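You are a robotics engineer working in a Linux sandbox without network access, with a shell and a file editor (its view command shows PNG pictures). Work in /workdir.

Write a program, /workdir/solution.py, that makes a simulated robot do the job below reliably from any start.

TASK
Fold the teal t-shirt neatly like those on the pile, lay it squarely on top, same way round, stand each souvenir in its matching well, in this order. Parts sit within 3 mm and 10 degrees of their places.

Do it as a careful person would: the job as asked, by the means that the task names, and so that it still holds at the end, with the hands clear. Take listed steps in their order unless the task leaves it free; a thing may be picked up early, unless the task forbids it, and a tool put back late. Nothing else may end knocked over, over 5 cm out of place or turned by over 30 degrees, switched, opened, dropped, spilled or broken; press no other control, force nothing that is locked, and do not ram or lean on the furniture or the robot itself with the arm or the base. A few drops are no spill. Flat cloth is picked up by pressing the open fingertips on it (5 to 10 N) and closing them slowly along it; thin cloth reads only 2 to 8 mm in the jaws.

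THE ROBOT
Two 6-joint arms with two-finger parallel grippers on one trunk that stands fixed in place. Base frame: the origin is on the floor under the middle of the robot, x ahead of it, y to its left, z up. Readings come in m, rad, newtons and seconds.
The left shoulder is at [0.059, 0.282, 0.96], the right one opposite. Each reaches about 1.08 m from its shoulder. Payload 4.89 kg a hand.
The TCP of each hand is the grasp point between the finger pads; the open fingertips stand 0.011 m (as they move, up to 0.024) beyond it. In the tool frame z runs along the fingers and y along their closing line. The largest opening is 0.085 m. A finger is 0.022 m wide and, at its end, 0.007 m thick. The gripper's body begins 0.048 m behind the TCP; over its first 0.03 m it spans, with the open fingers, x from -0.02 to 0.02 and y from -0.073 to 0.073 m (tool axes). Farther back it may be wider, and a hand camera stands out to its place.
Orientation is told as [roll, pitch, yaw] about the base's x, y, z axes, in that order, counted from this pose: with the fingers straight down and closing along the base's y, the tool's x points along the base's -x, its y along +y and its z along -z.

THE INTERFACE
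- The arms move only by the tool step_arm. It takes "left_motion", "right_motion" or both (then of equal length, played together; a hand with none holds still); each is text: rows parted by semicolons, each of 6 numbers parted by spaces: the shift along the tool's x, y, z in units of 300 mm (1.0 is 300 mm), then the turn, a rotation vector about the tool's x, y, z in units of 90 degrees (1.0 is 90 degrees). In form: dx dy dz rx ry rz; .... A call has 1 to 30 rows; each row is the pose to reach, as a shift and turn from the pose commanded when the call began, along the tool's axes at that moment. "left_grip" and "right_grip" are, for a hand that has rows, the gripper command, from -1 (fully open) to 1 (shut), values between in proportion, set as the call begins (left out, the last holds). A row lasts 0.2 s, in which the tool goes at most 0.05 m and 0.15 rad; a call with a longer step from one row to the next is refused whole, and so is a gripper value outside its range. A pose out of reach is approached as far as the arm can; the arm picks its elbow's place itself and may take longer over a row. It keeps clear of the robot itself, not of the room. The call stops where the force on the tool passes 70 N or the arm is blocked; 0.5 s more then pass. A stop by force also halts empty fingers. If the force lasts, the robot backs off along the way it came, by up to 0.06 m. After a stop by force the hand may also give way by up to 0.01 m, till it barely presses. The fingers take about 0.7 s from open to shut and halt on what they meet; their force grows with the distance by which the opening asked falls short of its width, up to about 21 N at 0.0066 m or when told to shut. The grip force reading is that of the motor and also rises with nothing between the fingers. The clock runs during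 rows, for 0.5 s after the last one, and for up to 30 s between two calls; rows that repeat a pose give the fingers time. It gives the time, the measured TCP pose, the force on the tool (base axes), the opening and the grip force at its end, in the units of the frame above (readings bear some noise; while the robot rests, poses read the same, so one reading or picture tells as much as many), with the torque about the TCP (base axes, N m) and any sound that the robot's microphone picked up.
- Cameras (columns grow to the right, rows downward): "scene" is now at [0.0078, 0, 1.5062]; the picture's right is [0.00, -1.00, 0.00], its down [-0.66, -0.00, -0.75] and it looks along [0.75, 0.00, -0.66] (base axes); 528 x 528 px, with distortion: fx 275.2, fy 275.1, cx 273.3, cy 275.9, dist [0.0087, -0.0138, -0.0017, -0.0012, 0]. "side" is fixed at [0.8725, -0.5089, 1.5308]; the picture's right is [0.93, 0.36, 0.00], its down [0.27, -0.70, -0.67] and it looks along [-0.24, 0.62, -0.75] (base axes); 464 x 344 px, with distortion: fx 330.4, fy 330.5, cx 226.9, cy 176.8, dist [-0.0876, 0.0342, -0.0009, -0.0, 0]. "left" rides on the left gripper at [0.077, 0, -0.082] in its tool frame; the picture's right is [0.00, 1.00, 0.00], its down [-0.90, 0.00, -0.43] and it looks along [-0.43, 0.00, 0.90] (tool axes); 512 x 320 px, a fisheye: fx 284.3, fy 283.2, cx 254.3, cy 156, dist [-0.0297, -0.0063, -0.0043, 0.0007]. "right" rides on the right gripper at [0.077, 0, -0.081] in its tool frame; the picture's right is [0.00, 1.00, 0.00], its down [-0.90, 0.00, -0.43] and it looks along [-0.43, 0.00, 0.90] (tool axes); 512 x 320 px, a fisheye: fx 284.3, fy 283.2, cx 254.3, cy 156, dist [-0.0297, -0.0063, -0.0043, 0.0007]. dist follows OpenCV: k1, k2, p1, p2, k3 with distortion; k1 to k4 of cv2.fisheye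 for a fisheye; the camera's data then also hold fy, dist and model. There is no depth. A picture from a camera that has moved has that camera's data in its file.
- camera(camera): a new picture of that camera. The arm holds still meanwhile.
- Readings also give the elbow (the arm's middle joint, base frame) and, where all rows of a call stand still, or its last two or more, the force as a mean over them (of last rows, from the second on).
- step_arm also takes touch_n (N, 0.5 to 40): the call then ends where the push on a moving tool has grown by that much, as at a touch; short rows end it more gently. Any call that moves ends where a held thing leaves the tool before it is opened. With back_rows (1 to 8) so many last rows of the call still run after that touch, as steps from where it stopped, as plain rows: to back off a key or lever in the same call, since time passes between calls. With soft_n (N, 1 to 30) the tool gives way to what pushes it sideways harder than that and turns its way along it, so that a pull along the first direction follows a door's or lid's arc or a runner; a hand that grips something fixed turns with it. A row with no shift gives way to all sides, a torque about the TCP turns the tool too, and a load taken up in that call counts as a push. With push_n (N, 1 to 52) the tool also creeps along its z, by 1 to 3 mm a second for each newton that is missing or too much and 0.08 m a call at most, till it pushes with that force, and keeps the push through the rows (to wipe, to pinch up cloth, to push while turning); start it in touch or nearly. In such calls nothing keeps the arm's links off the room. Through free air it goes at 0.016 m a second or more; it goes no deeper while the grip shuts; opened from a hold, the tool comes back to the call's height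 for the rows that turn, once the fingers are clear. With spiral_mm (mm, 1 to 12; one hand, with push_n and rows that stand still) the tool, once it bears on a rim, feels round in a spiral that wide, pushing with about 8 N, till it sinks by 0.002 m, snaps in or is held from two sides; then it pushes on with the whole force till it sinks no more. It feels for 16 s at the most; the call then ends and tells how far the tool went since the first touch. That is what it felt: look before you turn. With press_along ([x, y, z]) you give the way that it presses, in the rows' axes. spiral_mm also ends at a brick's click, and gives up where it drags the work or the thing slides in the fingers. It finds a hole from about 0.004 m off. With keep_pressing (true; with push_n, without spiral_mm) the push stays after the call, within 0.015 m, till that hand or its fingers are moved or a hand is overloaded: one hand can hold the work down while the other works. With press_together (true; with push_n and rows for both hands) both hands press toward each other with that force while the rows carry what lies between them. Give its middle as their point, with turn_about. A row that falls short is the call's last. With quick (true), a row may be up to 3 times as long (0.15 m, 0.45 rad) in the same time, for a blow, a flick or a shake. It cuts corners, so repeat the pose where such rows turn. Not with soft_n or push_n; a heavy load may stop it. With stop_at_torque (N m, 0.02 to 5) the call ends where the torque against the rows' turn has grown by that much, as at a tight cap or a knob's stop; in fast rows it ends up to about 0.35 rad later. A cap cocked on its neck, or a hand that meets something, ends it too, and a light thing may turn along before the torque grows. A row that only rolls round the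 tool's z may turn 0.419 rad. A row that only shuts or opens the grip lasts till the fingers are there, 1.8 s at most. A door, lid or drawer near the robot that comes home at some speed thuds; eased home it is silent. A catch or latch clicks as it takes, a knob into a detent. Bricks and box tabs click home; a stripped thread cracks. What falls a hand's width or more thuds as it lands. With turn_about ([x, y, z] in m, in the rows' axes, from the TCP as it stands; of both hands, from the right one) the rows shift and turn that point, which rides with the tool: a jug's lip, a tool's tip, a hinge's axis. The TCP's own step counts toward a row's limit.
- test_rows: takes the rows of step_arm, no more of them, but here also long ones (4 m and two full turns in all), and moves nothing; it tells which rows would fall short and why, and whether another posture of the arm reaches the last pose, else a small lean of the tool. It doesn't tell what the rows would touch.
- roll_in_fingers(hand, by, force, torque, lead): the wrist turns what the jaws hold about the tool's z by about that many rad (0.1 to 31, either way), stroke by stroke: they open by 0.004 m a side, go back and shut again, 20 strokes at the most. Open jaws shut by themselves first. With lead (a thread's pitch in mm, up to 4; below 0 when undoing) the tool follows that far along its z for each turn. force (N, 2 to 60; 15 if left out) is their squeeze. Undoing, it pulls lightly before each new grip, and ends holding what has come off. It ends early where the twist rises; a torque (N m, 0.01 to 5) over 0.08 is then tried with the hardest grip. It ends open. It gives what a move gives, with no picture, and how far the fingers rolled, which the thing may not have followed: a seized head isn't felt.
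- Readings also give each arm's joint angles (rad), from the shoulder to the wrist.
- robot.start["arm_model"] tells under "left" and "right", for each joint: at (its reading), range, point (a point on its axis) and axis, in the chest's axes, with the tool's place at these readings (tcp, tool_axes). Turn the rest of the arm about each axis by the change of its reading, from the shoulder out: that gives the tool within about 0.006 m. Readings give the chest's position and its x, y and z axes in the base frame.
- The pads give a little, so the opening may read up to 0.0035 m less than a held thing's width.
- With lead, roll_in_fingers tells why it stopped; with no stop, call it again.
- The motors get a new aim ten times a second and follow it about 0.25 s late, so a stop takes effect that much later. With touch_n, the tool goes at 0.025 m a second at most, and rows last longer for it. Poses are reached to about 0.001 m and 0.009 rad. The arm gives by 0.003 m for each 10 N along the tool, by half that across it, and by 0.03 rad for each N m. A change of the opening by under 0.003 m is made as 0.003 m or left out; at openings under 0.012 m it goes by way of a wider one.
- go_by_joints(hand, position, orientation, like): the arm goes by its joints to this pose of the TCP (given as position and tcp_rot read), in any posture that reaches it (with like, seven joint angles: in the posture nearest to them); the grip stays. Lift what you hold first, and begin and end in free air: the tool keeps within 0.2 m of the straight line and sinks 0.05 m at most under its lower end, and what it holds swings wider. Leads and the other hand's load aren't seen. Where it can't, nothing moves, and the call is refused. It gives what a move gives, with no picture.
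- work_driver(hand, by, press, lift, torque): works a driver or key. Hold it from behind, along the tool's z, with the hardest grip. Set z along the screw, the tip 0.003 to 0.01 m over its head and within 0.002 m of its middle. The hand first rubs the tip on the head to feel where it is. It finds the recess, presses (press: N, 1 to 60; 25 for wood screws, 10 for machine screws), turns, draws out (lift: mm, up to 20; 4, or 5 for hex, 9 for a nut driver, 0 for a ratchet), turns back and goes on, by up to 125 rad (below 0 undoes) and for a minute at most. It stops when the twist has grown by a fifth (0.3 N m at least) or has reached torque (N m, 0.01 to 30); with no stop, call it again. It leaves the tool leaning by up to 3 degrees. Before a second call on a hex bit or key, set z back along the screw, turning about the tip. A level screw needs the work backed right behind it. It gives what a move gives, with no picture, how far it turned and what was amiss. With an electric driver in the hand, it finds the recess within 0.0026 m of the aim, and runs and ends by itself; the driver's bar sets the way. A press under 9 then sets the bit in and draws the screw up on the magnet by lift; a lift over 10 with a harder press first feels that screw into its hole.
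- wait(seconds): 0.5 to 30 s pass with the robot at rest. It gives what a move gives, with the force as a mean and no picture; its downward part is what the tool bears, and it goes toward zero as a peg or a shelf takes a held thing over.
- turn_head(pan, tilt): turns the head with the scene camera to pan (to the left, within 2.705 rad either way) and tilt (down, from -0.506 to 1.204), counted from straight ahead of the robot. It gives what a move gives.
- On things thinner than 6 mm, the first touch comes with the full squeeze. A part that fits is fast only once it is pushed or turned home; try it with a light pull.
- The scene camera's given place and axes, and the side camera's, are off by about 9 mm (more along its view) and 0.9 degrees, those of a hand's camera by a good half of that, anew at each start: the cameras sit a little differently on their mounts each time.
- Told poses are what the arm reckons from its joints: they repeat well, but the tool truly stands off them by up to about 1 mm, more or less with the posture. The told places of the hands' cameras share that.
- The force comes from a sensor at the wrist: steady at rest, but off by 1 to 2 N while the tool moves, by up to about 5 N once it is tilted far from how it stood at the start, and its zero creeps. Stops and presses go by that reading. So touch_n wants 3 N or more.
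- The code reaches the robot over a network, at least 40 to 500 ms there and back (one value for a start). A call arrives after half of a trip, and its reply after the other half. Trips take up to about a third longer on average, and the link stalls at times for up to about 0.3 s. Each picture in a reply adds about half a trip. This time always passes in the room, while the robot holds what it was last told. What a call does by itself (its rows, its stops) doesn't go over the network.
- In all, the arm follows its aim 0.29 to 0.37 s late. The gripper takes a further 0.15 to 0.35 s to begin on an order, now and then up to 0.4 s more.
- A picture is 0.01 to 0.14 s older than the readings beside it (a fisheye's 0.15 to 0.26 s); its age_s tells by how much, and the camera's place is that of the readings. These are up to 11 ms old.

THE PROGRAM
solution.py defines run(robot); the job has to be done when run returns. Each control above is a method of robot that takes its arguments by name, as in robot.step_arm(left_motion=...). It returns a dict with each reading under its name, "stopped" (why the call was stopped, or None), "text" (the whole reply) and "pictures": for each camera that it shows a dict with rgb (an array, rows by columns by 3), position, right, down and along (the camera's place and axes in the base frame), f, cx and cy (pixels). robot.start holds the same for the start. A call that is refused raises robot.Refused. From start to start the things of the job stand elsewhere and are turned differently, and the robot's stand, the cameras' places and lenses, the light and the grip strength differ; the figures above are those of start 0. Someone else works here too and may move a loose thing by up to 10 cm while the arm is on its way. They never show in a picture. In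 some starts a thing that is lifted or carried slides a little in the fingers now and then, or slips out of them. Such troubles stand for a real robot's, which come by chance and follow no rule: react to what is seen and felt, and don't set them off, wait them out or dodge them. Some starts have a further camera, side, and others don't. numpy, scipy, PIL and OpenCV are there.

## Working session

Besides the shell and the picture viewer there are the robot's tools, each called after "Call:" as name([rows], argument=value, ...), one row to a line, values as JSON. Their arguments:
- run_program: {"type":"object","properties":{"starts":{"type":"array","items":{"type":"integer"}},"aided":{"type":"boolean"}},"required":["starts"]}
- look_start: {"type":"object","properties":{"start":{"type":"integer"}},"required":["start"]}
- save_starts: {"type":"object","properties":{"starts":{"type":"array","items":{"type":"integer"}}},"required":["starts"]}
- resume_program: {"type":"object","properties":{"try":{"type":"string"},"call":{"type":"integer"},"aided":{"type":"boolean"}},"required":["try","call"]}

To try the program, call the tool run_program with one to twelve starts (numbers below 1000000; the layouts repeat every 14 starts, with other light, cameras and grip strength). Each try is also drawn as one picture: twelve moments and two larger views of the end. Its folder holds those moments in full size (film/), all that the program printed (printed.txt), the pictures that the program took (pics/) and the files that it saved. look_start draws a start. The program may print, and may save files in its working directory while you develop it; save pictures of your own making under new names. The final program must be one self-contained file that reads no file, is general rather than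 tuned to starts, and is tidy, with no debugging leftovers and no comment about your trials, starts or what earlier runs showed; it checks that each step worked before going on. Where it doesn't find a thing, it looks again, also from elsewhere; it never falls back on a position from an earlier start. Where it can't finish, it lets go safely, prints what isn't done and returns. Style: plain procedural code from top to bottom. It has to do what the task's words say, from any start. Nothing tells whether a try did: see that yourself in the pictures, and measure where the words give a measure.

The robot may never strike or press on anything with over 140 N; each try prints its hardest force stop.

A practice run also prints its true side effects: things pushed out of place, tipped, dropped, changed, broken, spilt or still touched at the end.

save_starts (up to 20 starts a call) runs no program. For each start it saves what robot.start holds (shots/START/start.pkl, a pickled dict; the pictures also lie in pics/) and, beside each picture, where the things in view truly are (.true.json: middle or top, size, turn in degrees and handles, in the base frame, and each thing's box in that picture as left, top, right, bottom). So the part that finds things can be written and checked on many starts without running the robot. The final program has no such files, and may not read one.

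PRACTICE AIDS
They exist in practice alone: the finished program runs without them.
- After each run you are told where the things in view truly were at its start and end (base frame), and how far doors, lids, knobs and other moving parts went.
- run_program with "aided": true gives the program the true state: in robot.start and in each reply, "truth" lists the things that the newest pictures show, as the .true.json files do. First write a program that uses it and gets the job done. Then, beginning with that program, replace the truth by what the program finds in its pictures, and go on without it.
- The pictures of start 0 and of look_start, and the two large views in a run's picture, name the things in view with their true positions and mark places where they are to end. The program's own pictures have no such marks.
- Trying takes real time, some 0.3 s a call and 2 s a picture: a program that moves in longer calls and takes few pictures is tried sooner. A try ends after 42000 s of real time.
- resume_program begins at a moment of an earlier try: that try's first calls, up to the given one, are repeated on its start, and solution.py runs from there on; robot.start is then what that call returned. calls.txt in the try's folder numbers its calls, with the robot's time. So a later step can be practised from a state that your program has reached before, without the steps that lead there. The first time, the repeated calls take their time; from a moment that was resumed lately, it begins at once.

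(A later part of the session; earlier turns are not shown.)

```bash
cd /workdir && cat src/g_fold.py src/h_job.py src/z_dev.py; cat dev/main_var.py dev/main_full.py dev/build.sh
```

```text
# ---------------------------------------------------------------- folding

SHIRT_LENGTH = 0.48


def swing(start, end, rise):
    """Points that carry a flap from one place to another: up in a quarter circle, across and gently down."""
    way, rise = unit(level(end - start, 0)), min(rise, dist(start, end) / 2)
    climb = [start + (way * (1 - np.cos(angle)) + UP * np.sin(angle)) * rise for angle in np.radians([30, 60, 90])]
    return climb + [level(end - way * rise, start[2] + rise), end]


def lay_face_down(width):
    """Draw the shirt, held by its hem, over the table's edge, so that it lies on its face with the collar toward the robot."""
    near = state['near']
    end = near + SHIRT_LENGTH - 0.025
    haul([both(near - 0.07, height, width, DEV['inward'], 0.6) for height in (0.53, 0.36)], settle=2)
    views('hang', True)  #D
    way = (near + 0.12, 0.3, 0.6), (end - 0.16, 0.14, 0.45), (end - 0.045, 0.03, 0.3), (end, 0.013, 0.3)
    haul([both(x, height, width, DEV['inward'], tilt) for x, height, tilt in way], 0.2)
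    views('laid', True)  #D
    if DEV['stroke']:
        grip({hand: 0.03 for hand in HANDS}, 3)
        move({hand: [tipped(hand, tips(hand) + vec(x, y * SIDE[hand], z), aim(hand)[1]) for x, y, z in ((0.025, 0.012, 0.004), (0.025, 0.03, 0.04))]
              for hand in HANDS}, 0.1)
    else:
        release(HANDS, 0.03)


def find_neck(points, along):
    """The middle between the two peaks of the neck, at the end of the cloth from which `along` leads away."""
    left = np.cross(UP, along)
    up, aside = points @ along, points @ left
    places = np.arange(aside.min(), aside.max(), 0.002)
    edge = np.array([up[np.abs(aside - place) < 0.002].min(initial=2.0) for place in places])
    offsets, fits = np.arange(-0.072, 0.073, 0.002), []
    for middle, half, slope in product(places[edge < up.min() + 0.03], (0.046, 0.051, 0.056), np.arange(-0.2, 0.21, 0.04)):
        neckline = np.interp(np.abs(offsets) - half, (-0.05, -0.02, 0, 0.013, 0.03), (0.008, 0.006, 0, 0.013, 0.022))
        rest = np.interp(middle + offsets, places, edge, 2.0, 2.0) - neckline - slope * offsets
        fits.append((np.minimum(np.abs(rest - np.median(rest)), 0.008).mean(), middle, np.median(rest)))
    _, middle, end = min(fits)
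    return along * end + left * middle


def shirt_axis(points):
    """The direction from the neck to the hem of the shirt that lies spread out."""
    far = np.percentile(points[:, 0], 99)
    rows = [points[np.abs(points[:, 0] - far + back) < 0.004] for back in np.arange(0.05, 0.23, 0.02)]
    middles = [vec(row[:, 0].mean(), (row[:, 1].min() + row[:, 1].max()) / 2, 0) for row in rows if len(row)]
    return unit(vec(1, np.polyfit(*np.array(middles + [find_neck(points, AHEAD)] * 3).T[:2], 1)[0], 0))


def turn_in(spots, ends, outwards, gap):
    """Pinch one side of the shirt at spots (hand -> place) and swing it inward to the given ends."""
    side = np.sign(outwards[1])
    poses = {hand: pinch_pose(hand, spot, heading(-side * 0.55), gap, 0.4) if SIDE[hand] == side
             else pinch_pose(hand, spot, heading(side * 0.7), gap, 0.56) for hand, spot in spots.items()}
    if len(spots) == 1:
        make_way(*spots)
    # The hand from the other side comes in low, under its partner's forearm.
    hover({hand: (p + (UP * 0.035 - outwards * 0.18) * (SIDE[hand] != side), axes) for hand, (p, axes) in poses.items()}, gap)
    move({hand: (p + UP * 0.04, axes) for hand, (p, axes) in poses.items()}, settle=2)
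    missed = pinch(poses)
    if not missed:
        steps = [{} for _ in range(5)]
        for hand, spot in spots.items():
            way = swing(level(spot, TABLE + 0.004), level(ends[hand], TABLE + 0.016), 0.06)
            for step, tip, share in zip(steps, way, (0.4, 0.8, 1, 1, 1)):
                step[hand] = tipped(hand, tip, spin(np.cross(UP, outwards) * 0.25 * share * (SIDE[hand] == side)) @ poses[hand][1])
        haul(steps, 0.15)
    release(spots, 0.03)
    for hand in spots:
        if SIDE[hand] != side:
            move({hand: (vec(0.74, MIDDLE - side * 0.15, 0.9), aim(hand)[1])}, 0.35)
    return not missed


def fold_side(points, neck, along, hand, bite, gap):
    """Turn one side of the shirt in: that side's hand takes the hem's corner, the other one the sleeve."""
    outwards = np.cross(UP, along) * SIDE[hand]
    up, out = (points - neck) @ along, (points - neck) @ outwards
    tip, inward = corner(points[up < 0.27], outwards)
    spots = {OTHER[hand]: tip + inward * (bite + 0.006)}
    if out[up > 0.33].max() > 0.125:
        height = up[out > out[up > up.max() - 0.08].max() - 0.04].max() - 0.035
        spots[hand] = neck + along * height + outwards * (out[np.abs(up - height) < 0.01].max() - bite)
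    ends = {}
    for holder, spot in spots.items():
        line, pull = (0.103 - bite, 0) if holder == hand else (0.12 - bite / 2, 0.015)
        ends[holder] = spot - outwards * 2 * ((spot - neck) @ outwards - line) - along * pull
    log('side', hand, {h: np.round([(s - neck) @ along, (s - neck) @ outwards, (ends[h] - neck) @ outwards], 3).tolist() for h, s in spots.items()})  #D
    return turn_in(spots, ends, outwards, gap)


def lies_spread(points):
    """Whether the shirt lies at its full size, with neither shoulder tucked under."""
    along = shirt_axis(points)
    up, aside = (points - find_neck(points, along)).dot(np.c_[along, np.cross(UP, along)]).T
    shoulders = aside[up < 0.1]
    log('spread?', up.max(), len(points) * 4e-6, shoulders.min(), shoulders.max())  #D
    return up.max() > 0.42 and len(points) * 0.002 ** 2 > 0.135 and min(-shoulders.min(), shoulders.max()) > 0.16


def fold_sides(points):
    """Turn both sides in, so that the shirt becomes a strip. Returns the places that it covers, its neck and its axis."""
    along, bite, gap = shirt_axis(points), 0.003, 0.03
    for turns in range(5):
        neck = find_neck(points, along)
        up, aside = (points - neck) @ along, (points - neck) @ np.cross(UP, along)  #D
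        log('frame', neck, along, 'length', up.max(), 'widths', [[int(1000 * f(aside[np.abs(up - u) < 0.005], initial=0)) for f in (np.min, np.max)] for u in (0.06, 0.14, 0.22, 0.3, 0.37)])  #D
        aside = (points - neck) @ np.cross(UP, along)
        if np.abs(aside).max() < 0.135 or turns == 4:
            break
        if not fold_side(points, neck, along, max(HANDS, key=lambda hand: (aside * SIDE[hand]).max()), bite, gap):
            bite, gap = bite + 0.004, gap + 0.006
        points = cloth_points(look_at_cloth(), z=TABLE + 0.008)
    return points, neck, along


def fold_half(points, neck, along):
    """Bring the strip's hem over to the collar."""
    left = np.cross(UP, along)
    up, aside = (points - neck) @ along, (points - neck) @ left
    height = min(np.percentile(up, 99.5) - 0.028, (1.015 - neck[0]) / along[0])
    row = aside[np.abs(up - height) < 0.01]
    spots = {hand: neck + along * height + left * SIDE[hand] * ((row * SIDE[hand]).max() - 0.02) for hand in HANDS}
    poses = {hand: pinch_pose(hand, spot, heading(-SIDE[hand] * np.interp(spot[0], (0.97, 1.015), (1.25, 0.9))), 0.042, 0.4)
             for hand, spot in spots.items()}
    log('half', neck, along, 'length', up.max(), height, row.min(), row.max(), [pose[1][:, 2].round(2).tolist() for pose in poses.values()])  #D
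    pinch_at(poses, 0.042)
    shift = -along * 2 * (height - 0.24) - left * (row.max() + row.min()) / 2
    ways = {hand: swing(level(spot, TABLE + 0.008), level(spot + shift, TABLE + 0.03), DEV['rise']) for hand, spot in spots.items()}
    haul([{hand: tipped(hand, ways[hand][k], poses[hand][1]) for hand in HANDS} for k in range(5)], 0.16)
    views('held', True)  #D
    release(HANDS, 0.03)


def packet_fold(points):
    """The middle of the packet's fold, which is its far edge, the yaw square to it, and the packet's width there."""
    middle = np.median(points[:, 1])
    edge = np.array([(y, points[np.abs(points[:, 1] - y) < 0.003, 0].max()) for y in middle + np.linspace(-0.07, 0.07, 15)])
    ahead = heading(-np.arctan(np.polyfit(*edge.T, 1)[0]))
    far, left = np.mean(edge @ ahead[1::-1]), np.cross(UP, ahead)
    right_end, left_end = np.percentile((points @ left)[points @ ahead > far - 0.04], (0.5, 99.5))
    return ahead * far + left * (left_end + right_end) / 2, bearing(ahead), left_end - right_end


def is_neat(points):
    """Whether the packet is square and of the size of those on the pile."""
    _, yaw, at_fold = packet_fold(points)
    length, width, _ = np.ptp(points @ spin(UP * yaw), axis=0)
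    filled = len(points) * 0.002 ** 2 / (length * width)
    log('neat?', at_fold, length, width, filled)  #D
    return at_fold > 0.175 and 0.195 < width < 0.242 and 0.19 < length < 0.25 and filled > 0.83


def holding_fold(middle, yaw, tilt, half, gap=0.0):
    """Poses of both hands at the ends of the packet's fold."""
    turn = spin(UP * yaw) @ spin(-LEFT * tilt)
    return {hand: tips_at(middle + heading(yaw + np.pi / 2) * SIDE[hand] * half, turn @ down(-SIDE[hand] * np.pi / 2, 0.3), gap)
            for hand in HANDS}


def over_pile(pile, half, *way):
    """Steps of both hands with the fold, given as distance ahead of the pile's middle, height over it and tilt."""
    return [holding_fold(placed(vec(ahead, 0.005, height), pile, PILE_TOP), pile[2], tilt, half) for ahead, height, tilt in way]


LAYING = ((0.0, 0.26, 0.7), (0.135, 0.26, 1.1), (0.135, 0.21, 1.1), (0.03, 0.125, 0.95), (-0.062, 0.035, 0.85),
          (-0.092, 0.015, 0.85))


def ready_for_packet(pile):
    """Whether the pile at (x, y, yaw) lies on the table, clear of the packet and within reach of both hands."""
    corners = placed(block(0.225, 0.206, 0), pile, 0)
    return (corners[:, 0].min() > state['near'] - 0.015 and corners[:, 1].max() < state['border']
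            and all(reachable(hand, *step[hand], 0.809) for step in over_pile(pile, 0.085, *LAYING) for hand in HANDS))


def fetch_pile():
    """Push the pile to where both hands reach it."""
    state.setdefault('home', look_at_pile())
    for _ in range(5):
        here = state['pile']
        if ready_for_packet(here):
            return
        goals = [vec(x, state['border'] - gap - 0.1125 * np.sin(yaw) - 0.103 * np.cos(yaw), yaw)
                 for x, gap, yaw in product(np.arange(0.7, 0.87, 0.02), (0.022, 0.04), np.arange(0.0, 0.6, 0.1))]
        goals = [goal for goal in goals if all(ready_for_packet(goal + slack) for slack in (vec(0.012, -0.01, 0), vec(-0.025, 0.008, 0.13)))]
        if not goals:
            break
        shove_pile(sorted(goals, key=lambda goal: abs(wrap(bearing(goal - here) - (goal[2] + here[2] + np.pi) / 2))
                          + 0.08 * abs(goal[2] - here[2]) / dist(goal, here))[:12])
    raise Setback('cannot bring the pile within reach')


def lay_on_pile(points):
    """Take the packet by the ends of its fold and lay it on the pile, collar side up."""
    fold, yaw, width = packet_fold(points)
    log('packet', fold, yaw, width, 'neck', spin(-UP * yaw) @ (find_neck(points, heading(yaw)) - fold))  #D
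    half, back = min(width / 2 - 0.02, 0.1), -heading(yaw)
    poses = holding_fold(level(fold + back * 0.006, TABLE + 0.004), yaw, 0, half, 0.055)
    pinch_at(poses, 0.055)
    state['top'] = PILE_TOP + 0.025
    haul([holding_fold(level(fold + back * way, TABLE + height), yaw, 0, half)
          for way, height in ((0.02, 0.08), (0.08, 0.2), (0.1, 0.28))], 0.15)
    views('hang', True)  #D
    pile = state['pile'] - heading(state['pile'][2]) * np.clip(np.ptp(points @ back) - 0.212, -0.02, 0.03) / 2
    steps = over_pile(pile, half, *LAYING)
    haul(steps[:2], 0.15, settle=5)
    haul(steps[2:], 0.12)
    grip({hand: 0.03 for hand in HANDS}, 2)
    steps = over_pile(pile, half, (-0.132, 0.025, 0.85)) + over_pile(pile, half + 0.05, (-0.152, 0.1, 0.6))
    move({hand: [step[hand] for step in steps] for hand in HANDS}, 0.12)


def lies_squarely(picture, pile):
    """Whether nothing hangs out over the pile at (x, y, yaw), and the print shows in its place on top."""
    box, z, axes = np.repeat(pile[:2], 2) + (-0.22, 0.22, -0.22, 0.22), PILE_TOP + 0.015, spin(UP * pile[2])[:2, :2]
    beyond = np.abs((cloth_points([picture], box, z)[:, :2] - pile[:2]) @ axes).max(axis=0) - np.array(FOLDED) / 2
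    red, places = top_view(picture, picture['rgb'][..., 0], box, 0.002, z)
    places = (places[..., :2] - pile[:2]) @ axes
    red *= (np.abs(places) < (0.1, 0.07)).all(axis=-1)
    for emblem in blobs(morph(red > 0.55 * np.percentile(red, 99.5), cv2.MORPH_OPEN, 5), 250)[:1]:
        along, across = (places[emblem].min(axis=0) + places[emblem].max(axis=0)) / 2
        log('square?', beyond, along, across, emblem.sum())  #D
        return beyond.max() < 0.014 and emblem.sum() < 1500 and -0.07 < along < -0.01 and abs(across) < 0.02
    return False


def take_off_pile():
    """Pinch the shirt that lies on the pile."""
    make_way('right')
    p, axes = pinch_pose('right', state['pile'], heading(state['pile'][2]), 0.04)
    hover({'right': (p + UP * 0.06, axes)}, 0.04)
    move({'right': (p + UP * 0.035, axes)}, 0.025, touch_n=5)
    log('on pile', tips('right'), force('right'))  #D
    grip({'right': 0.0}, 5)
    log('on pile', opening('right'), force('right'))  #D
    move({'right': (aim('right')[0] + UP * 0.04, axes)}, 0.1)


# ---------------------------------------------------------------- the job

def get_ready():
    """Measure the hand cameras, the table and all that is on it."""
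    move({hand: (vec(0.66, 0.3 * SIDE[hand], 1.08), down(0, 0.5)) for hand in HANDS}, 0.35, 1.3,
         {hand: WIDE for hand in HANDS}, settle=2)
    for hand in HANDS:
        state['mount'][hand] = mount_error(photo(hand), opening(hand))[0]
    state['near'], state['left'] = table_edges(photo('scene'))
    state['heap'] = np.unique(np.round(cloth_points(look_at_cloth(y=-0.1))[:, :2] / 0.016), axis=0) * 0.016
    survey([*SOUVENIRS, 'stand'])
    state['stand_home'] = state['stand']


def clear_table():
    """Make room for the shirt: the souvenirs and the stand go to the left."""
    goal = vec(0.93, max(0.355, state['stand'][1]), state['stand'][2])
    clear_lane(goal, 0.29)
    slide_stand(goal, 0.02)


def fold_and_pile(side, last_try):
    """Open the shirt out, starting from its tip on this side, fold it and lay it on the pile."""
    tag('rope')  #D
    width = take_hem(side)
    tag('laydown')  #D
    lay_face_down(width)
    tag('sides')  #D
    points = cloth_points(look_at_cloth())
    if not lies_spread(points) and not last_try:
        raise Setback('the shirt does not lie flat')
    strip = fold_sides(points)
    tag('half')  #D
    fold_half(*strip)
    points = cloth_points(look_at_cloth(0.72), z=TABLE + 0.012)
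    neat = is_neat(points)
    if neat or last_try:
        state['border'] = points[:, 1].min() - 0.01
        tag('fetch')  #D
        fetch_pile()
        tag('lay')  #D
        lay_on_pile(points)
        tag('result')  #D
        views('result')  #D
        if not lies_squarely(view_of_pile(state['pile']), state['pile']):
            raise Setback('the shirt does not lie squarely on the pile')
    if not neat:
        raise Setback('the shirt is not folded neatly')


def start_over():
    """Bring the shirt back to the middle of the table and the pile to its place."""
    tag('over')  #D
    if state['top'] > PILE_TOP and not any(holds(hand) for hand in HANDS):
        take_off_pile()
    put_down()
    views('over')  #D
    if 'home' in state:
        return_pile()


def trouble_with(step, *arguments):
    """Do a step. Returns why it failed, or None."""
    try:
        step(*arguments)
    except (Setback, state['robot'].Refused) as trouble:
        log('TROUBLE', traceback.format_exc()); print(DEV['tag'], trouble); views('trouble')  #D
        return str(trouble)
    return None


def run(robot):
    state.update(robot=robot, reading=robot.start, mount={}, table_colour={}, seated=[], heap=[], top=PILE_TOP)
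    state['aim'] = {hand: measured(hand) for hand in HANDS}
    tag('ready')  #D
    trouble = trouble_with(get_ready)
    if trouble:
        print('Not done: the shirt and the souvenirs;', trouble)
        return
    tag('clear')  #D
    troubles = {'the shirt': trouble_with(clear_table)}
    state['heap'] = []
    if not troubles['the shirt']:
        for attempt, side in enumerate((1, -1, -1, 1)):
            troubles['the shirt'] = trouble_with(fold_and_pile, side, attempt == 3)
            if not troubles['the shirt'] or attempt == 3 or trouble_with(start_over):
                break
        if any(holds(hand) for hand in HANDS):
            trouble_with(put_down)
    if 'home' in state:
        tag('return')  #D
        troubles['the pile'] = trouble_with(return_pile)
    tag('stand')  #D
    troubles['the stand'] = trouble_with(slide_stand, state['stand_home'], 0.006)
    for name in SOUVENIRS:
        tag('seat-' + name)  #D
        troubles['the ' + name] = trouble_with(seat, name)
    travel({hand: rest_pose(hand) for hand in HANDS}, 0.9)
    for what, trouble in troubles.items():
        if trouble:
            print('Not done:', what + ';', trouble)


# ---------------------------------------------------------------- dev hooks
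import pickle, time, traceback
DEV = dict(n=0, tag='', truth={}, t0=time.time())
def log(*a):
    with open('log.txt', 'a') as f: print('[%.1f|%d]' % (state['reading']['t'], time.time() - DEV['t0']), *[np.round(x, 4).tolist() if isinstance(x, (np.ndarray, float, np.floating)) else x for x in a], file=f)
def tag(t):
    DEV['tag'] = t; log('==', t)
def check_reply(r, paths, done):
    keys = ('_mean force', '_position', '_tcp_rot', '_force', '_torque', '_width', '_joint', '_elbow', 'chest', 'head pan', 'joints allow')
    nt = [l for l in r['text'].split('\n') if not (any(k in l[:26] for k in keys) or l.startswith('t: '))]
    for h, p in paths.items():
        e, a = np.linalg.norm(measured(h)[0] - p[-1][0]), angle_between(measured(h)[1], p[-1][1])
        if done and (e > 0.005 or a > 0.04): log('   off', h, e, a, force(h))
    if nt or r['stopped'] or not done: log('   !!', done, (r['stopped'] or '')[:90], [x[:170] for x in nt if x != r['stopped']])
_call = call
def call(control, **arguments):
    r = _call(control, **arguments)
    if control == 'camera':
        DEV['last'] = r.get('truth') or []
        DEV['truth'].update({(t['name'].split()[-1] if 'folded' not in t['name'] else 'pile'): t for t in DEV['last'][::-1]})
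    return r
def keep(camera, picture):
    DEV['n'] += 1
    pickle.dump(dict(picture, truth=DEV['last'], mount=dict(state['mount']), state={k: v for k, v in state['reading'].items() if k not in ('pictures', 'truth', 'text', 'arm_model')}), open('s%03d_%s_%s.pkl' % (DEV['n'], DEV['tag'], camera), 'wb'))
def compare(name):
    t = DEV['truth'].get(name); w = state[name]['where'] if name in SOUVENIRS else state[name]
    extra = ['misfit %.2f' % (state[name]['misfit'] * 1000), '' if state[name]['rest'] is UPRIGHT else 'LYING'] if name in SOUVENIRS else []
    if t and name == 'pile': t = max([x for x in DEV['last'] if 'folded' in x['name']] or [t], key=lambda x: x['centre'][2])
    if t: log('  see', name, w, 'err', np.round((w[:2] - t['centre'][:2]) * 1000, 1), round(float(np.degrees(wrap(w[2] - np.radians(t.get('yaw', 0)), np.pi / 2))), 1), 'tilt', t.get('tilt'), *extra)
    else: log('  see', name, w, *extra)
def inspect(hand, name):
    photo(hand); t, s = DEV['truth'].get(name), DEV['truth'].get('stand')
    if t and s:
        w = placed(vec(*SOUVENIRS[name]['well'], 0), vec(*s['centre'][:2], np.radians(s['yaw'])), 0)
        log('  true', name, np.array(t['centre']) - w, t.get('yaw'), s['yaw'], 'tilt', t.get('tilt'), 'in tool', measured(hand)[1].T @ (t['centre'] - measured(hand)[0]))
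def views(t, hands=False):
    old = DEV['tag']; DEV['tag'] = old + '-' + t
    photo('scene'); s = DEV['truth'].get('t-shirt') or {}
    if hands: photo('left'); photo('right')
    if DEV.get('side', True):
        try: photo('side')
        except Exception: DEV['side'] = False
    log('  view', t, {k: v for k, v in s.items() if k in ('own_corners', 'neck', 'size', 'centre', 'top_z', 'lies_open', 'yaw')})
    DEV['tag'] = old
def true_corner(p):
    s = DEV['truth'].get('t-shirt')
    if s and 'own_corners' in s:
        C = np.array(s['own_corners']); i = int(np.argmin(np.hypot(*(C[:, :2] - p[:2]).T))); log('  nearest corner', i, C[i] - p)
LP = [0.5346, 0.6668, 0.5821, 0.556, 0.683, 0.5193, 0.5957, 0.5092, 0.6646, 0.629, 0.5397, 0.6048]
V = [(1,1,.11),(1,1,.14),(2,1,.075),(2,0,.11),(1,0,.075),(2,1,.14),(1,0,.14),(2,0,.14),(2,1,.11),(1,1,.075),(2,0,.075),(1,0,.11)]
def run(robot):
    k = int(np.argmin(np.abs(np.array(LP) - robot.start['left_position'][0])))
    v, stroke, rise = V[k]
    DEV.update(bite=(0.005, 0.012)[v - 1], swivel=(0, 0.78)[v - 1], inward=(0.5, 0.8)[v - 1], stroke=stroke, rise=rise)
    state.update(robot=robot, reading=robot.start, mount={}, table_colour={}, seated=[], heap=[], top=PILE_TOP)
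    state['aim'] = {hand: measured(hand) for hand in HANDS}
    try:
        tag('ready'); get_ready(); log('variant', V[k], 'near', state['near']); tag('clear'); clear_table(); state['heap'] = []
        print(V[k], trouble_with(fold_and_pile, 1, True))
    except Exception as e:
        log(traceback.format_exc()); print('CRASH', DEV['tag'], repr(e))
LP = [0.5346, 0.6668, 0.5821, 0.556, 0.683, 0.5193, 0.5957, 0.5092, 0.6646, 0.629, 0.5397, 0.6048]
_run, _lies_squarely, _is_neat, _views = run, lies_squarely, is_neat, views
def once(key):
    if DEV.get('fault') == key: DEV['fault'] = None; log('FAULT', key); return True
    return False
def lies_squarely(*a): return _lies_squarely(*a) and not once('square')
def is_neat(*a): return _is_neat(*a) and not once('neat')
def views(t):
    if t == 'hang' and once('left'): grip({'left': 0.03}); grip({'left': 0.0})
    if t == 'hang' and once('both'): grip({h: 0.03 for h in HANDS}); grip({h: 0.0 for h in HANDS})
    _views(t)
def run(robot):
    k = int(np.argmin(np.abs(np.array(LP) - robot.start['left_position'][0])))
    DEV['fault'] = {0: 'square', 5: 'square', 9: 'square', 2: 'neat', 7: 'neat', 4: 'left', 10: 'both'}.get(k)
    try: _run(robot); print('t', state['reading']['t'], state['seated'])
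    except Exception as e:
        log(traceback.format_exc()); print('CRASH', DEV['tag'], repr(e))
#!/bin/bash
# dev/build.sh MAIN : dev build
cd /workdir; cat src/[a-y]_*.py src/z_dev.py "$@" > solution.py; python3 -c "import ast;ast.parse(open('/workdir/solution.py').read())"
```

```bash
cd /workdir && cat dev/t42.py; echo ------; cat dev/fake2.py; echo ------; cat dev/load.py; echo -----; cat dev/t41.py; echo ----; cat dev/onpile.py; cat dev/t38.py
```

```text
exec(open('/workdir/dev/load.py').read())
def table_edge(picture, box, axis, way):
    bare = (np.abs(picture['red']) < 0.12) & (np.abs(picture['blue']) < 0.25) & (picture['light'] > -0.8)
    view, places = top_view(picture, bare, box, 0.003, TABLE)
    top = blobs(morph(view > 0.5, cv2.MORPH_OPEN, 5), 100)[0]
    reach = np.where(top, places @ way, -np.inf).max(axis=axis)
    return np.percentile(reach[np.isfinite(reach)], (30, 60, 80))
ims=[]
for k in range(14):
  for run in ('023_start%d'%k,'019_start%d'%(k+14),'022_start%d'%k):
    if not os.path.exists('/workdir/runs/'+run): continue
    p=load_look(files(run,'ready_scene')[:1])[0]; near,left=table_edges(p); L=looks(run,'ready')
    ps=load_look(L[-1]); q=pic(files(run,'ready_left')[0])
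    print(run,'scene %.3f %.3f'%(near,left),'near',-table_edge(ps[0],(0.45,0.8,-0.2,0.2),0,-AHEAD),'left',table_edge(q,(0.8,1.0,0.1,0.85),1,LEFT))
    if run[:3]=='023' and k in (1,9,11): ims+= [np.ascontiguousarray(q['rgb']),np.ascontiguousarray(ps[0]['rgb'])]
save(ims,2)
------
"""Kinematic stand-in: checks rows and reach of the cloth moves."""
import sys; sys.path.insert(0,'/workdir/dev')
exec(open('/workdir/dev/load.py').read())
exec(open('/workdir/dev/links.py').read())
class Fake:
    class Refused(Exception): pass
    def __init__(s):
        s.pose={h:rest_pose(h) for h in HANDS}; s.r={'t':0.0,'stopped':None,'text':''}; s.bad=[]
        for h in HANDS: s.r[h+'_grip_width']=0.085; s.r[h+'_gripper_force']=0
        s.sync()
    def sync(s):
        for h in HANDS:
            p,R=s.pose[h]; s.r[h+'_position']=list(p); s.r[h+'_tcp_rot']=list(Rotation.from_matrix(R@FINGERS_DOWN).as_euler('xyz'))
            w=s.r[h+'_grip_width']; low=(p+R[:,2]*tip_depth(w))[2]-0.011*abs(R[2,0])-abs(R[2,1])*(w/2+0.004)
            s.r[h+'_force']=[0,0,max(0,TABLE+0.002-low)*3300]
            if low<TABLE-0.005: s.bad.append((s.r['t'],h,'deep',round(low,4)))
    def step_arm(s,**kw):
        s.r=dict(s.r); way={}
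        for h in HANDS:
            if h+'_motion' not in kw: continue
            rows=np.array([[float(x) for x in row.split()] for row in kw[h+'_motion'].split(';')]); n=len(rows); assert n<=30
            p0,R0=last=s.pose[h]; k=3 if kw.get('quick') else 1; way[h]=[]
            for row in rows:
                p=p0+R0@row[:3]*0.3; R=R0@spin(row[3:]*np.pi/2)
                assert np.linalg.norm(p-last[0])<=0.0501*k and angle_between(last[1],R)<=0.1501*k,(h,row)
                last=(p,R); way[h].append(last)
                if not reachable(h,p,R,0.8135): s.bad.append((round(s.r['t'],1),DEV['tag'],h,np.round(p,3).tolist(),np.round(posture(h,p,R),3).tolist()))
            s.pose[h]=last
            if h+'_grip' in kw: s.r[h+'_grip_width']=max(0.003,(1-kw[h+'_grip'])/2*0.085)
        for i in range(n):
            P={h:(way[h][i] if h in way else s.pose[h]) for h in HANDS}
            H={h:P[h][0]+np.vstack([hand_hull(s.r[h+'_grip_width']),[(x,y,z) for x in(-.04,0,.04) for y in (-.04,0,.04) for z in (-.1,-.14,-.18,-.24)]])@P[h][1].T for h in HANDS}
            d=np.linalg.norm(H['left'][:,None]-H['right'][None],axis=2).min()
            c=clearance(P['left'],P['right'])
            if c[0]<0.05: s.bad.append((round(s.r['t'],1),DEV['tag'],'links',c,i,n))
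            if d<0.025: s.bad.append((round(s.r['t'],1),DEV['tag'],'close',round(d,3),i,n,P['left'][0].round(2),P['right'][0].round(2)))
        s.r['t']+=n*0.2+0.7; s.sync(); return s.r
DEV={'tag':''}
def log(*a):
    if a[0] in ('half',): print(a[-1],end=' ')
def tag(t): DEV['tag']=t; print('%.0f'%state['reading']['t'],t,end=' | ')
def views(t,h=0): pass
def true_corner(p): pass
def check_reply(*a): pass
def photo(c): return None
def poly(P):
    im=np.zeros((700,700),np.uint8); cv2.fillPoly(im,[np.round((np.array(P)-[0.3,-0.7])/0.002).astype(np.int32)],1)
    return np.c_[np.argwhere(im)[:,::-1]*0.002+[0.3,-0.7],np.zeros(int(im.sum()))]
shape=[None]
def cloth_points(p,box=WORK_AREA,z=0):
    P=poly(shape[0]); return P[(P[:,0]>box[0])&(P[:,0]<box[1])&(P[:,1]>box[2])&(P[:,1]<box[3])]
_release=release
def release(*a):
    if nxt: shape[0]=nxt.pop(0)
    _release(*a)
def shows_print(*a): return True
def compare(*a): pass
def look_at_pile(): travel({'left': rest_pose('left'), 'right': looking_at('right', level(state['pile'], 0.78), 0.4, aside=0.38)}, 0.95); return state['pile']
DEV['last']=[]
HOMES=[(0.887,-0.507,-0.57),(0.829,-0.613,-0.24),(0.847,-0.614,0.445),(0.781,-0.616,0.15),(0.856,-0.576,0.12),(0.857,-0.638,0.3),(0.834,-0.52,-0.47),(0.75,-0.737,0.17),(0.748,-0.53,0.2),(0.854,-0.491,0.55),(0.873,-0.62,0.21),(0.81,-0.707,0.21),(0.858,-0.604,-0.4),(0.769,-0.628,0.19),(0.92,-0.6,0),(0.9,-0.7,0.4)]
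def report(R):
    print(); seen=set()
    for b in R.bad:
        if b[:3] not in seen: print('  ',min([c for c in R.bad if c[:3]==b[:3]],key=lambda c:c[3]))
        seen.add(b[:3])
tuck=0
for near,sw,inw,st,rise in ((0.535,0,0.5,1,0.14),(0.61,0,0.5,1,0.14),(0.535,0.78,0.8,1,0.075),(0.575,0.78,0.8,1,0.11),(0.61,0.78,0.8,1,0.11)):
    R=Fake(); state.update(robot=R,reading=R.r,near=near,aim=dict(R.pose)); M=MIDDLE; DEV.update(bite=0.006,swivel=sw,inward=inw,stroke=st,rise=rise); tip=(0.87,-0.06)
    shape[0]=[tip,(tip[0]+0.1,tip[1]-0.1),(tip[0]-0.1,tip[1]-0.1)]
    nxt=[[(0.83,0.26),(0.88,0),(0.84,-0.25),(0.72,0)],[(near+.42,0.28),(near+.42,-0.3),(near+0.24,-0.18),(near+0.12,-0.19),(near+0.2,0.1)],[(near+.42,0.15),(near+.42,-0.19),(near+0.07,-0.18),(near+0.07,0.14)]]
    tag('hem'); w=take_hem(1)
    tag('laydown'); lay_face_down(0.31); e=near+.465
    full=lambda s:[(e,M+s*(.1 if tuck else .16)),(e-.25,M+s*.17),(e-.24,M+s*.22),(e-.33,M+s*.27),(e-.465,M+s*.055),(e-.455,M)]
    done=lambda s:[(e,M+s*.07),(e-.435,M+s*.1),(e-.465,M+s*.055),(e-.455,M)]
    shape[0]=full(1)+full(-1)[::-1]
    nxt=[done(1)+full(-1)[::-1],done(1)+done(-1)[::-1]]
    tag('sides'); F=fold_sides(cloth_points(look_at_cloth()))
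    tag('half'); fold_half(*F)
    shape[0]=[(e-.26,M+.1),(e-.26,M-.1),(e-.48,M-.1),(e-.48,M+.1)]
    P=cloth_points(look_at_cloth(0.72)); state['border']=M-0.11; state['top']=PILE_TOP
    state['pile']=vec(*HOMES[0]); state.pop('home',None); tag('fetch'); fetch_pile(); print(state['pile'],end='')
    tag('lay'); lay_on_pile(P); view_of_pile(state['pile']); tag('over'); start_over(); tag('again'); fetch_pile(); _views=views
    def views(t,h=0):
        if t=='hang': raise Setback('x')
    for slip in (['left'],['right'],[]):
        try: lay_on_pile(P)
        except Setback: pass
        for h in slip: R.r[h+'_grip_width']=0.0
        tag('slip%s'%slip); start_over(); fetch_pile()
    views=_views
    tag('return'); return_pile(); tag('end'); report(R)
_shove=shove_pile
def log(*a):
    if a[0]=='shove': print('g%.0f/%d'%(a[5]*1000,a[7]),end='')
def shove_pile(g): t=time.time(); _shove(g); print('->',state['pile'].round(2),'%.1fs'%(time.time()-t),end=' ')
for near in eval(sys.argv[1]) if len(sys.argv)>1 else ():
  for H in HOMES:
    R=Fake(); state.update(robot=R,reading=R.r,near=near,aim=dict(R.pose),pile=vec(*H),border=-0.14); state.pop('home',None); print(near,H,end=' ')
    try: fetch_pile(); print('| back',end=' '); return_pile()
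    except Setback as e: print(e,end='')
    report(R)
------
"""exec the src sections into one namespace for offline tests"""
import glob, pickle, os, sys, json, re, time
sys.path.insert(0, '/workdir/dev')
from show import tile
for f in sorted(glob.glob('/workdir/src/[a-y]_*.py')): exec(compile(open(f).read(), f, 'exec'))
def log(*a): pass
def reset(): state.update(mount={}, table_colour={}, seated=[], due=[], heap=[])
def tool_of(st, h):
    r, p, y = st[h + '_tcp_rot']; return np.array(st[h + '_position']), down(y, -p, r)
def pic(f):
    p = pickle.load(open(f, 'rb')); cam = f[:-4].split('_')[-1]
    q = prepared(cam, dict(p), tool_of(p['state'], cam) if cam in HANDS else None); q['cam'] = cam; q['file'] = f
    q['T'] = {t['name'].split()[-1] if 'folded' not in t['name'] else 'pile': t for t in (p.get('truth') or [])[::-1]}
    return q
def files(run, pat): return [f for f in sorted(glob.glob('/workdir/runs/%s/s[0-9]*.pkl' % run)) if re.search(pat, os.path.basename(f))]
def save(ims, cols): cv2.imwrite('/workdir/v/a.png', tile(ims, cols)[..., ::-1])
np.set_printoptions(precision=4, suppress=True, linewidth=170)
reset()
def fused(ps, box, step=0.002, z=TABLE + 0.003):
    """colour top view from the best picture per place; x up, y left"""
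    best = out = None
    for p in ps:
        ch = [top_view(p, p['rgb'][..., c], box, step, z) for c in range(3)]; places = ch[0][1]
        im = np.stack([c[0] for c in ch], -1)
        w = top_view(p, ~own_fingers(p) * 1.0, box, step, z)[0] ** 4 / np.linalg.norm(places - p['position'], axis=-1)
        if best is None: best, out = w, im
        else: out = np.where((w > best)[..., None], im, out); best = np.maximum(best, w)
    return np.ascontiguousarray(np.clip(out[::-1, ::-1] * 1.15, 0, 255).astype(np.uint8))
def px(p, box, step=0.002): return int((box[3] - p[1]) / step), int((box[1] - p[0]) / step)
def looks(run, pat):
    """pairs of pictures taken by look_at_cloth"""
    fs = files(run, pat + '_(left|right)'); out = []
    for a, b in zip(fs, fs[1:]):
        if a.endswith('left.pkl') and b.endswith('right.pkl') and int(os.path.basename(b)[1:4]) == int(os.path.basename(a)[1:4]) + 1:
            if pickle.load(open(a, 'rb'))['state']['left_position'][2] > 1.0: out.append((a, b))
    return out
def load_look(pair):
    reset(); ps = []
    for f in pair:
        state['mount'] = pickle.load(open(f, 'rb'))['mount']; ps.append(pic(f))
    return ps
def drawn(ps, box, step=0.002, label=''):
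    im = fused(ps, box, step); T = ps[-1]['T'].get('t-shirt') or ps[0]['T'].get('t-shirt')
    if T and 'own_corners' in T:
        for i, c in enumerate(T['own_corners'] + [T['neck']]): cv2.putText(im, '0123n'[i], tuple(np.array(px(c, box, step)) + (-4, 4)), 0, 0.4, (255, 0, 255), 1)
    cv2.putText(im, label or ps[0]['file'].split('start')[-1][:-9], (3, 12), 0, 0.42, (255, 0, 0), 1)
    return im
-----
exec(open('/workdir/dev/load.py').read())
ims=[]
for run in sys.argv[1].split(','):
    L=looks(run,'sides')
    for l in L[:4]: ims.append(drawn(load_look(l),(0.53,1.1,-0.3,0.26),0.0016,run[3:]))
    while len(ims)%4: ims.append(ims[-1]*0)
save(ims,4)
----
"""onpile.py RUNS [pattern]: final top views in the pile's frame with the pile's rectangle"""
exec(open('/workdir/dev/load.py').read())
ims=[]
for r in sys.argv[1].split(','):
  for d in sorted(glob.glob('/workdir/runs/'+r),key=lambda d:(d.split('_start')[0],int(d.split('start')[-1]))):
    run=os.path.basename(d); fs=files(run,(sys.argv[2] if len(sys.argv)>2 else 'result')+'_right')
    if not fs: continue
    L=[l for l in open(d+'/log.txt') if 'see pile' in l]
    before=[l for l in open(d+'/log.txt').read().split('== lay\n')[0].split('\n') if 'see pile' in l][-1]
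    w=np.array(eval(re.search(r'pile (\[.*?\])',before).group(1))); m=re.search(r'err (\[.*?\]) (\S+)',before)
    if m: w=w-np.r_[np.array(eval(m.group(1)))/1000,np.radians(float(m.group(2)))]
    p=load_look([fs[0]])[0]; step=0.001
    a,b=np.mgrid[0.19:-0.19:-step,0.17:-0.17:-step]
    uv=project(p,placed(np.stack([a,b,0*a],-1),w,0.79)).astype(np.float32)
    im=np.clip(cv2.remap(p['rgb'],uv[...,0],uv[...,1],cv2.INTER_CUBIC)*1.25,0,255).astype(np.uint8)
    P=lambda x,y:(int((0.17-y)/step),int((0.19-x)/step))
    cv2.rectangle(im,P(0.122,0.1075),P(-0.122,-0.1075),(255,255,255),1); cv2.rectangle(im,P(0.137,0.1225),P(-0.137,-0.1225),(255,0,0),1)
    T=p['T'].get('t-shirt'); out=[]
    if T:
        for i,c in enumerate(T['own_corners']+[T['neck']]):
            q=spin(-UP*w[2])@(np.array(c)-level(w,0)); out.append(q.round(3).tolist()); cv2.putText(im,'0123n'[i],tuple(np.array(P(*q[:2]))+(-4,4)),0,0.45,(255,0,255),1)
        print(run,'h0',out[0],'h1',out[1],'n',out[4],'top',T['top_z'])
    cv2.putText(im,run,(3,12),0,0.45,(255,0,0),1); ims.append(im)
save(ims,4)
"""extents on the pile vs packet on the table"""
exec(open('/workdir/dev/load.py').read())
for r in sys.argv[1].split(','):
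  for d in sorted(glob.glob('/workdir/runs/'+r),key=lambda d:(d.split('_start')[0],int(d.split('start')[-1]))):
    run=os.path.basename(d); fs=files(run,'result_right'); H=looks(run,'half')
    if not fs: continue
    pts=cloth_points(load_look(H[0]),z=TABLE+0.012); fold,yaw,w=packet_fold(pts); L,W,_=np.ptp(pts@spin(UP*yaw),axis=0)
    before=[l for l in open(d+'/log.txt').read().split('== lay\n')[0].split('\n') if 'see pile' in l][-1]
    wv=np.array(eval(re.search(r'pile (\[.*?\])',before).group(1))); m=re.search(r'err (\[.*?\]) (\S+)',before)
    if m: wv=wv-np.r_[np.array(eval(m.group(1)))/1000,np.radians(float(m.group(2)))]
    p=load_look([fs[0]])[0]; T=p['T'].get('t-shirt')
    q=(cloth_points([p],np.repeat(wv[:2],2)+(-0.22,0.22,-0.22,0.22),PILE_TOP+0.015)-level(wv,0))@spin(UP*wv[2])
    n=spin(-UP*wv[2])@(np.array(T['neck'])-level(wv,0))
    print(run,'table L %.3f W %.3f fold %.3f'%(L,W,w),'pile x %.3f %.3f y %.3f %.3f'%(q[:,0].min(),q[:,0].max(),q[:,1].min(),q[:,1].max()),'neck',n.round(3),{k:T[k] for k in T if k in('size','top_z','lies_open','yaw')}, 'centre',(spin(-UP*wv[2])@(np.array(T['centre'])-level(wv,0))).round(3))
print(T)
```

```bash
cd /workdir && cp -r src old/src023 && python3 dev/t42.py 2>&1 | head -42
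```

```text
023_start0 scene 0.565 0.612 near [0.573 0.573 0.57 ] left [0.595 0.595 0.595]
022_start0 scene 0.565 0.612 near [0.573 0.57  0.57 ] left [0.595 0.595 0.595]
023_start1 scene 0.610 0.570 near [0.621 0.621 0.621] left [0.55 0.55 0.55]
022_start1 scene 0.610 0.570 near [0.621 0.621 0.621] left [0.55 0.55 0.55]
023_start2 scene 0.541 0.504 near [0.57  0.57  0.567] left [0.496 0.496 0.496]
019_start16 scene 0.532 0.474 near [0.573 0.57  0.57 ] left [0.499 0.499 0.499]
022_start2 scene 0.541 0.504 near [0.57  0.57  0.567] left [0.496 0.496 0.496]
023_start3 scene 0.544 0.489 near [0.573 0.573 0.573] left [0.499 0.499 0.499]
019_start17 scene 0.547 0.504 near [0.573 0.57  0.57 ] left [0.496 0.496 0.499]
022_start3 scene 0.544 0.489 near [0.573 0.573 0.573] left [0.499 0.499 0.499]
023_start4 scene 0.541 0.582 near [0.567 0.567 0.567] left [0.592 0.592 0.595]
019_start18 scene 0.544 0.618 near [0.576 0.573 0.573] left [0.598 0.598 0.598]
022_start4 scene 0.541 0.582 near [0.57  0.567 0.567] left [0.592 0.592 0.595]
023_start5 scene 0.562 0.597 near [0.573 0.573 0.573] left [0.598 0.601 0.601]
019_start19 scene 0.568 0.600 near [0.573 0.573 0.57 ] left [0.595 0.595 0.598]
022_start5 scene 0.562 0.597 near [0.573 0.573 0.573] left [0.598 0.601 0.601]
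023_start6 scene 0.565 0.606 near [0.57 0.57 0.57] left [0.595 0.595 0.595]
019_start20 scene 0.568 0.612 near [0.573 0.57  0.57 ] left [0.595 0.598 0.598]
022_start6 scene 0.565 0.606 near [0.57 0.57 0.57] left [0.592 0.595 0.595]
023_start7 scene 0.568 0.459 near [0.576 0.573 0.573] left [0.499 0.502 0.502]
019_start21 scene 0.550 0.513 near [0.573 0.573 0.57 ] left [0.499 0.499 0.499]
022_start7 scene 0.568 0.459 near [0.576 0.573 0.573] left [0.502 0.502 0.502]
023_start8 scene 0.541 0.597 near [0.573 0.573 0.573] left [0.598 0.601 0.601]
019_start22 scene 0.571 0.597 near [0.573 0.57  0.57 ] left [0.595 0.598 0.598]
022_start8 scene 0.541 0.597 near [0.573 0.573 0.573] left [0.598 0.601 0.601]
023_start9 scene 0.565 0.681 near [0.573 0.573 0.57 ] left [0.697 0.7   0.7  ]
019_start23 scene 0.562 0.681 near [0.57  0.567 0.567] left [0.694 0.697 0.697]
022_start9 scene 0.565 0.681 near [0.573 0.573 0.57 ] left [0.697 0.7   0.7  ]
023_start10 scene 0.556 0.507 near [0.57 0.57 0.57] left [0.496 0.496 0.499]
019_start24 scene 0.574 0.528 near [0.576 0.576 0.576] left [0.499 0.499 0.502]
022_start10 scene 0.556 0.507 near [0.57 0.57 0.57] left [0.496 0.496 0.499]
023_start11 scene 0.553 0.420 near [0.573 0.573 0.57 ] left [0.448 0.448 0.448]
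019_start25 scene 0.532 0.432 near [0.573 0.57  0.57 ] left [0.445 0.445 0.448]
022_start11 scene 0.553 0.420 near [0.573 0.573 0.57 ] left [0.4474 0.448  0.448 ]
019_start26 scene 0.568 0.591 near [0.573 0.573 0.57 ] left [0.595 0.595 0.598]
019_start27 scene 0.577 0.600 near [0.573 0.573 0.57 ] left [0.595 0.598 0.598]
```

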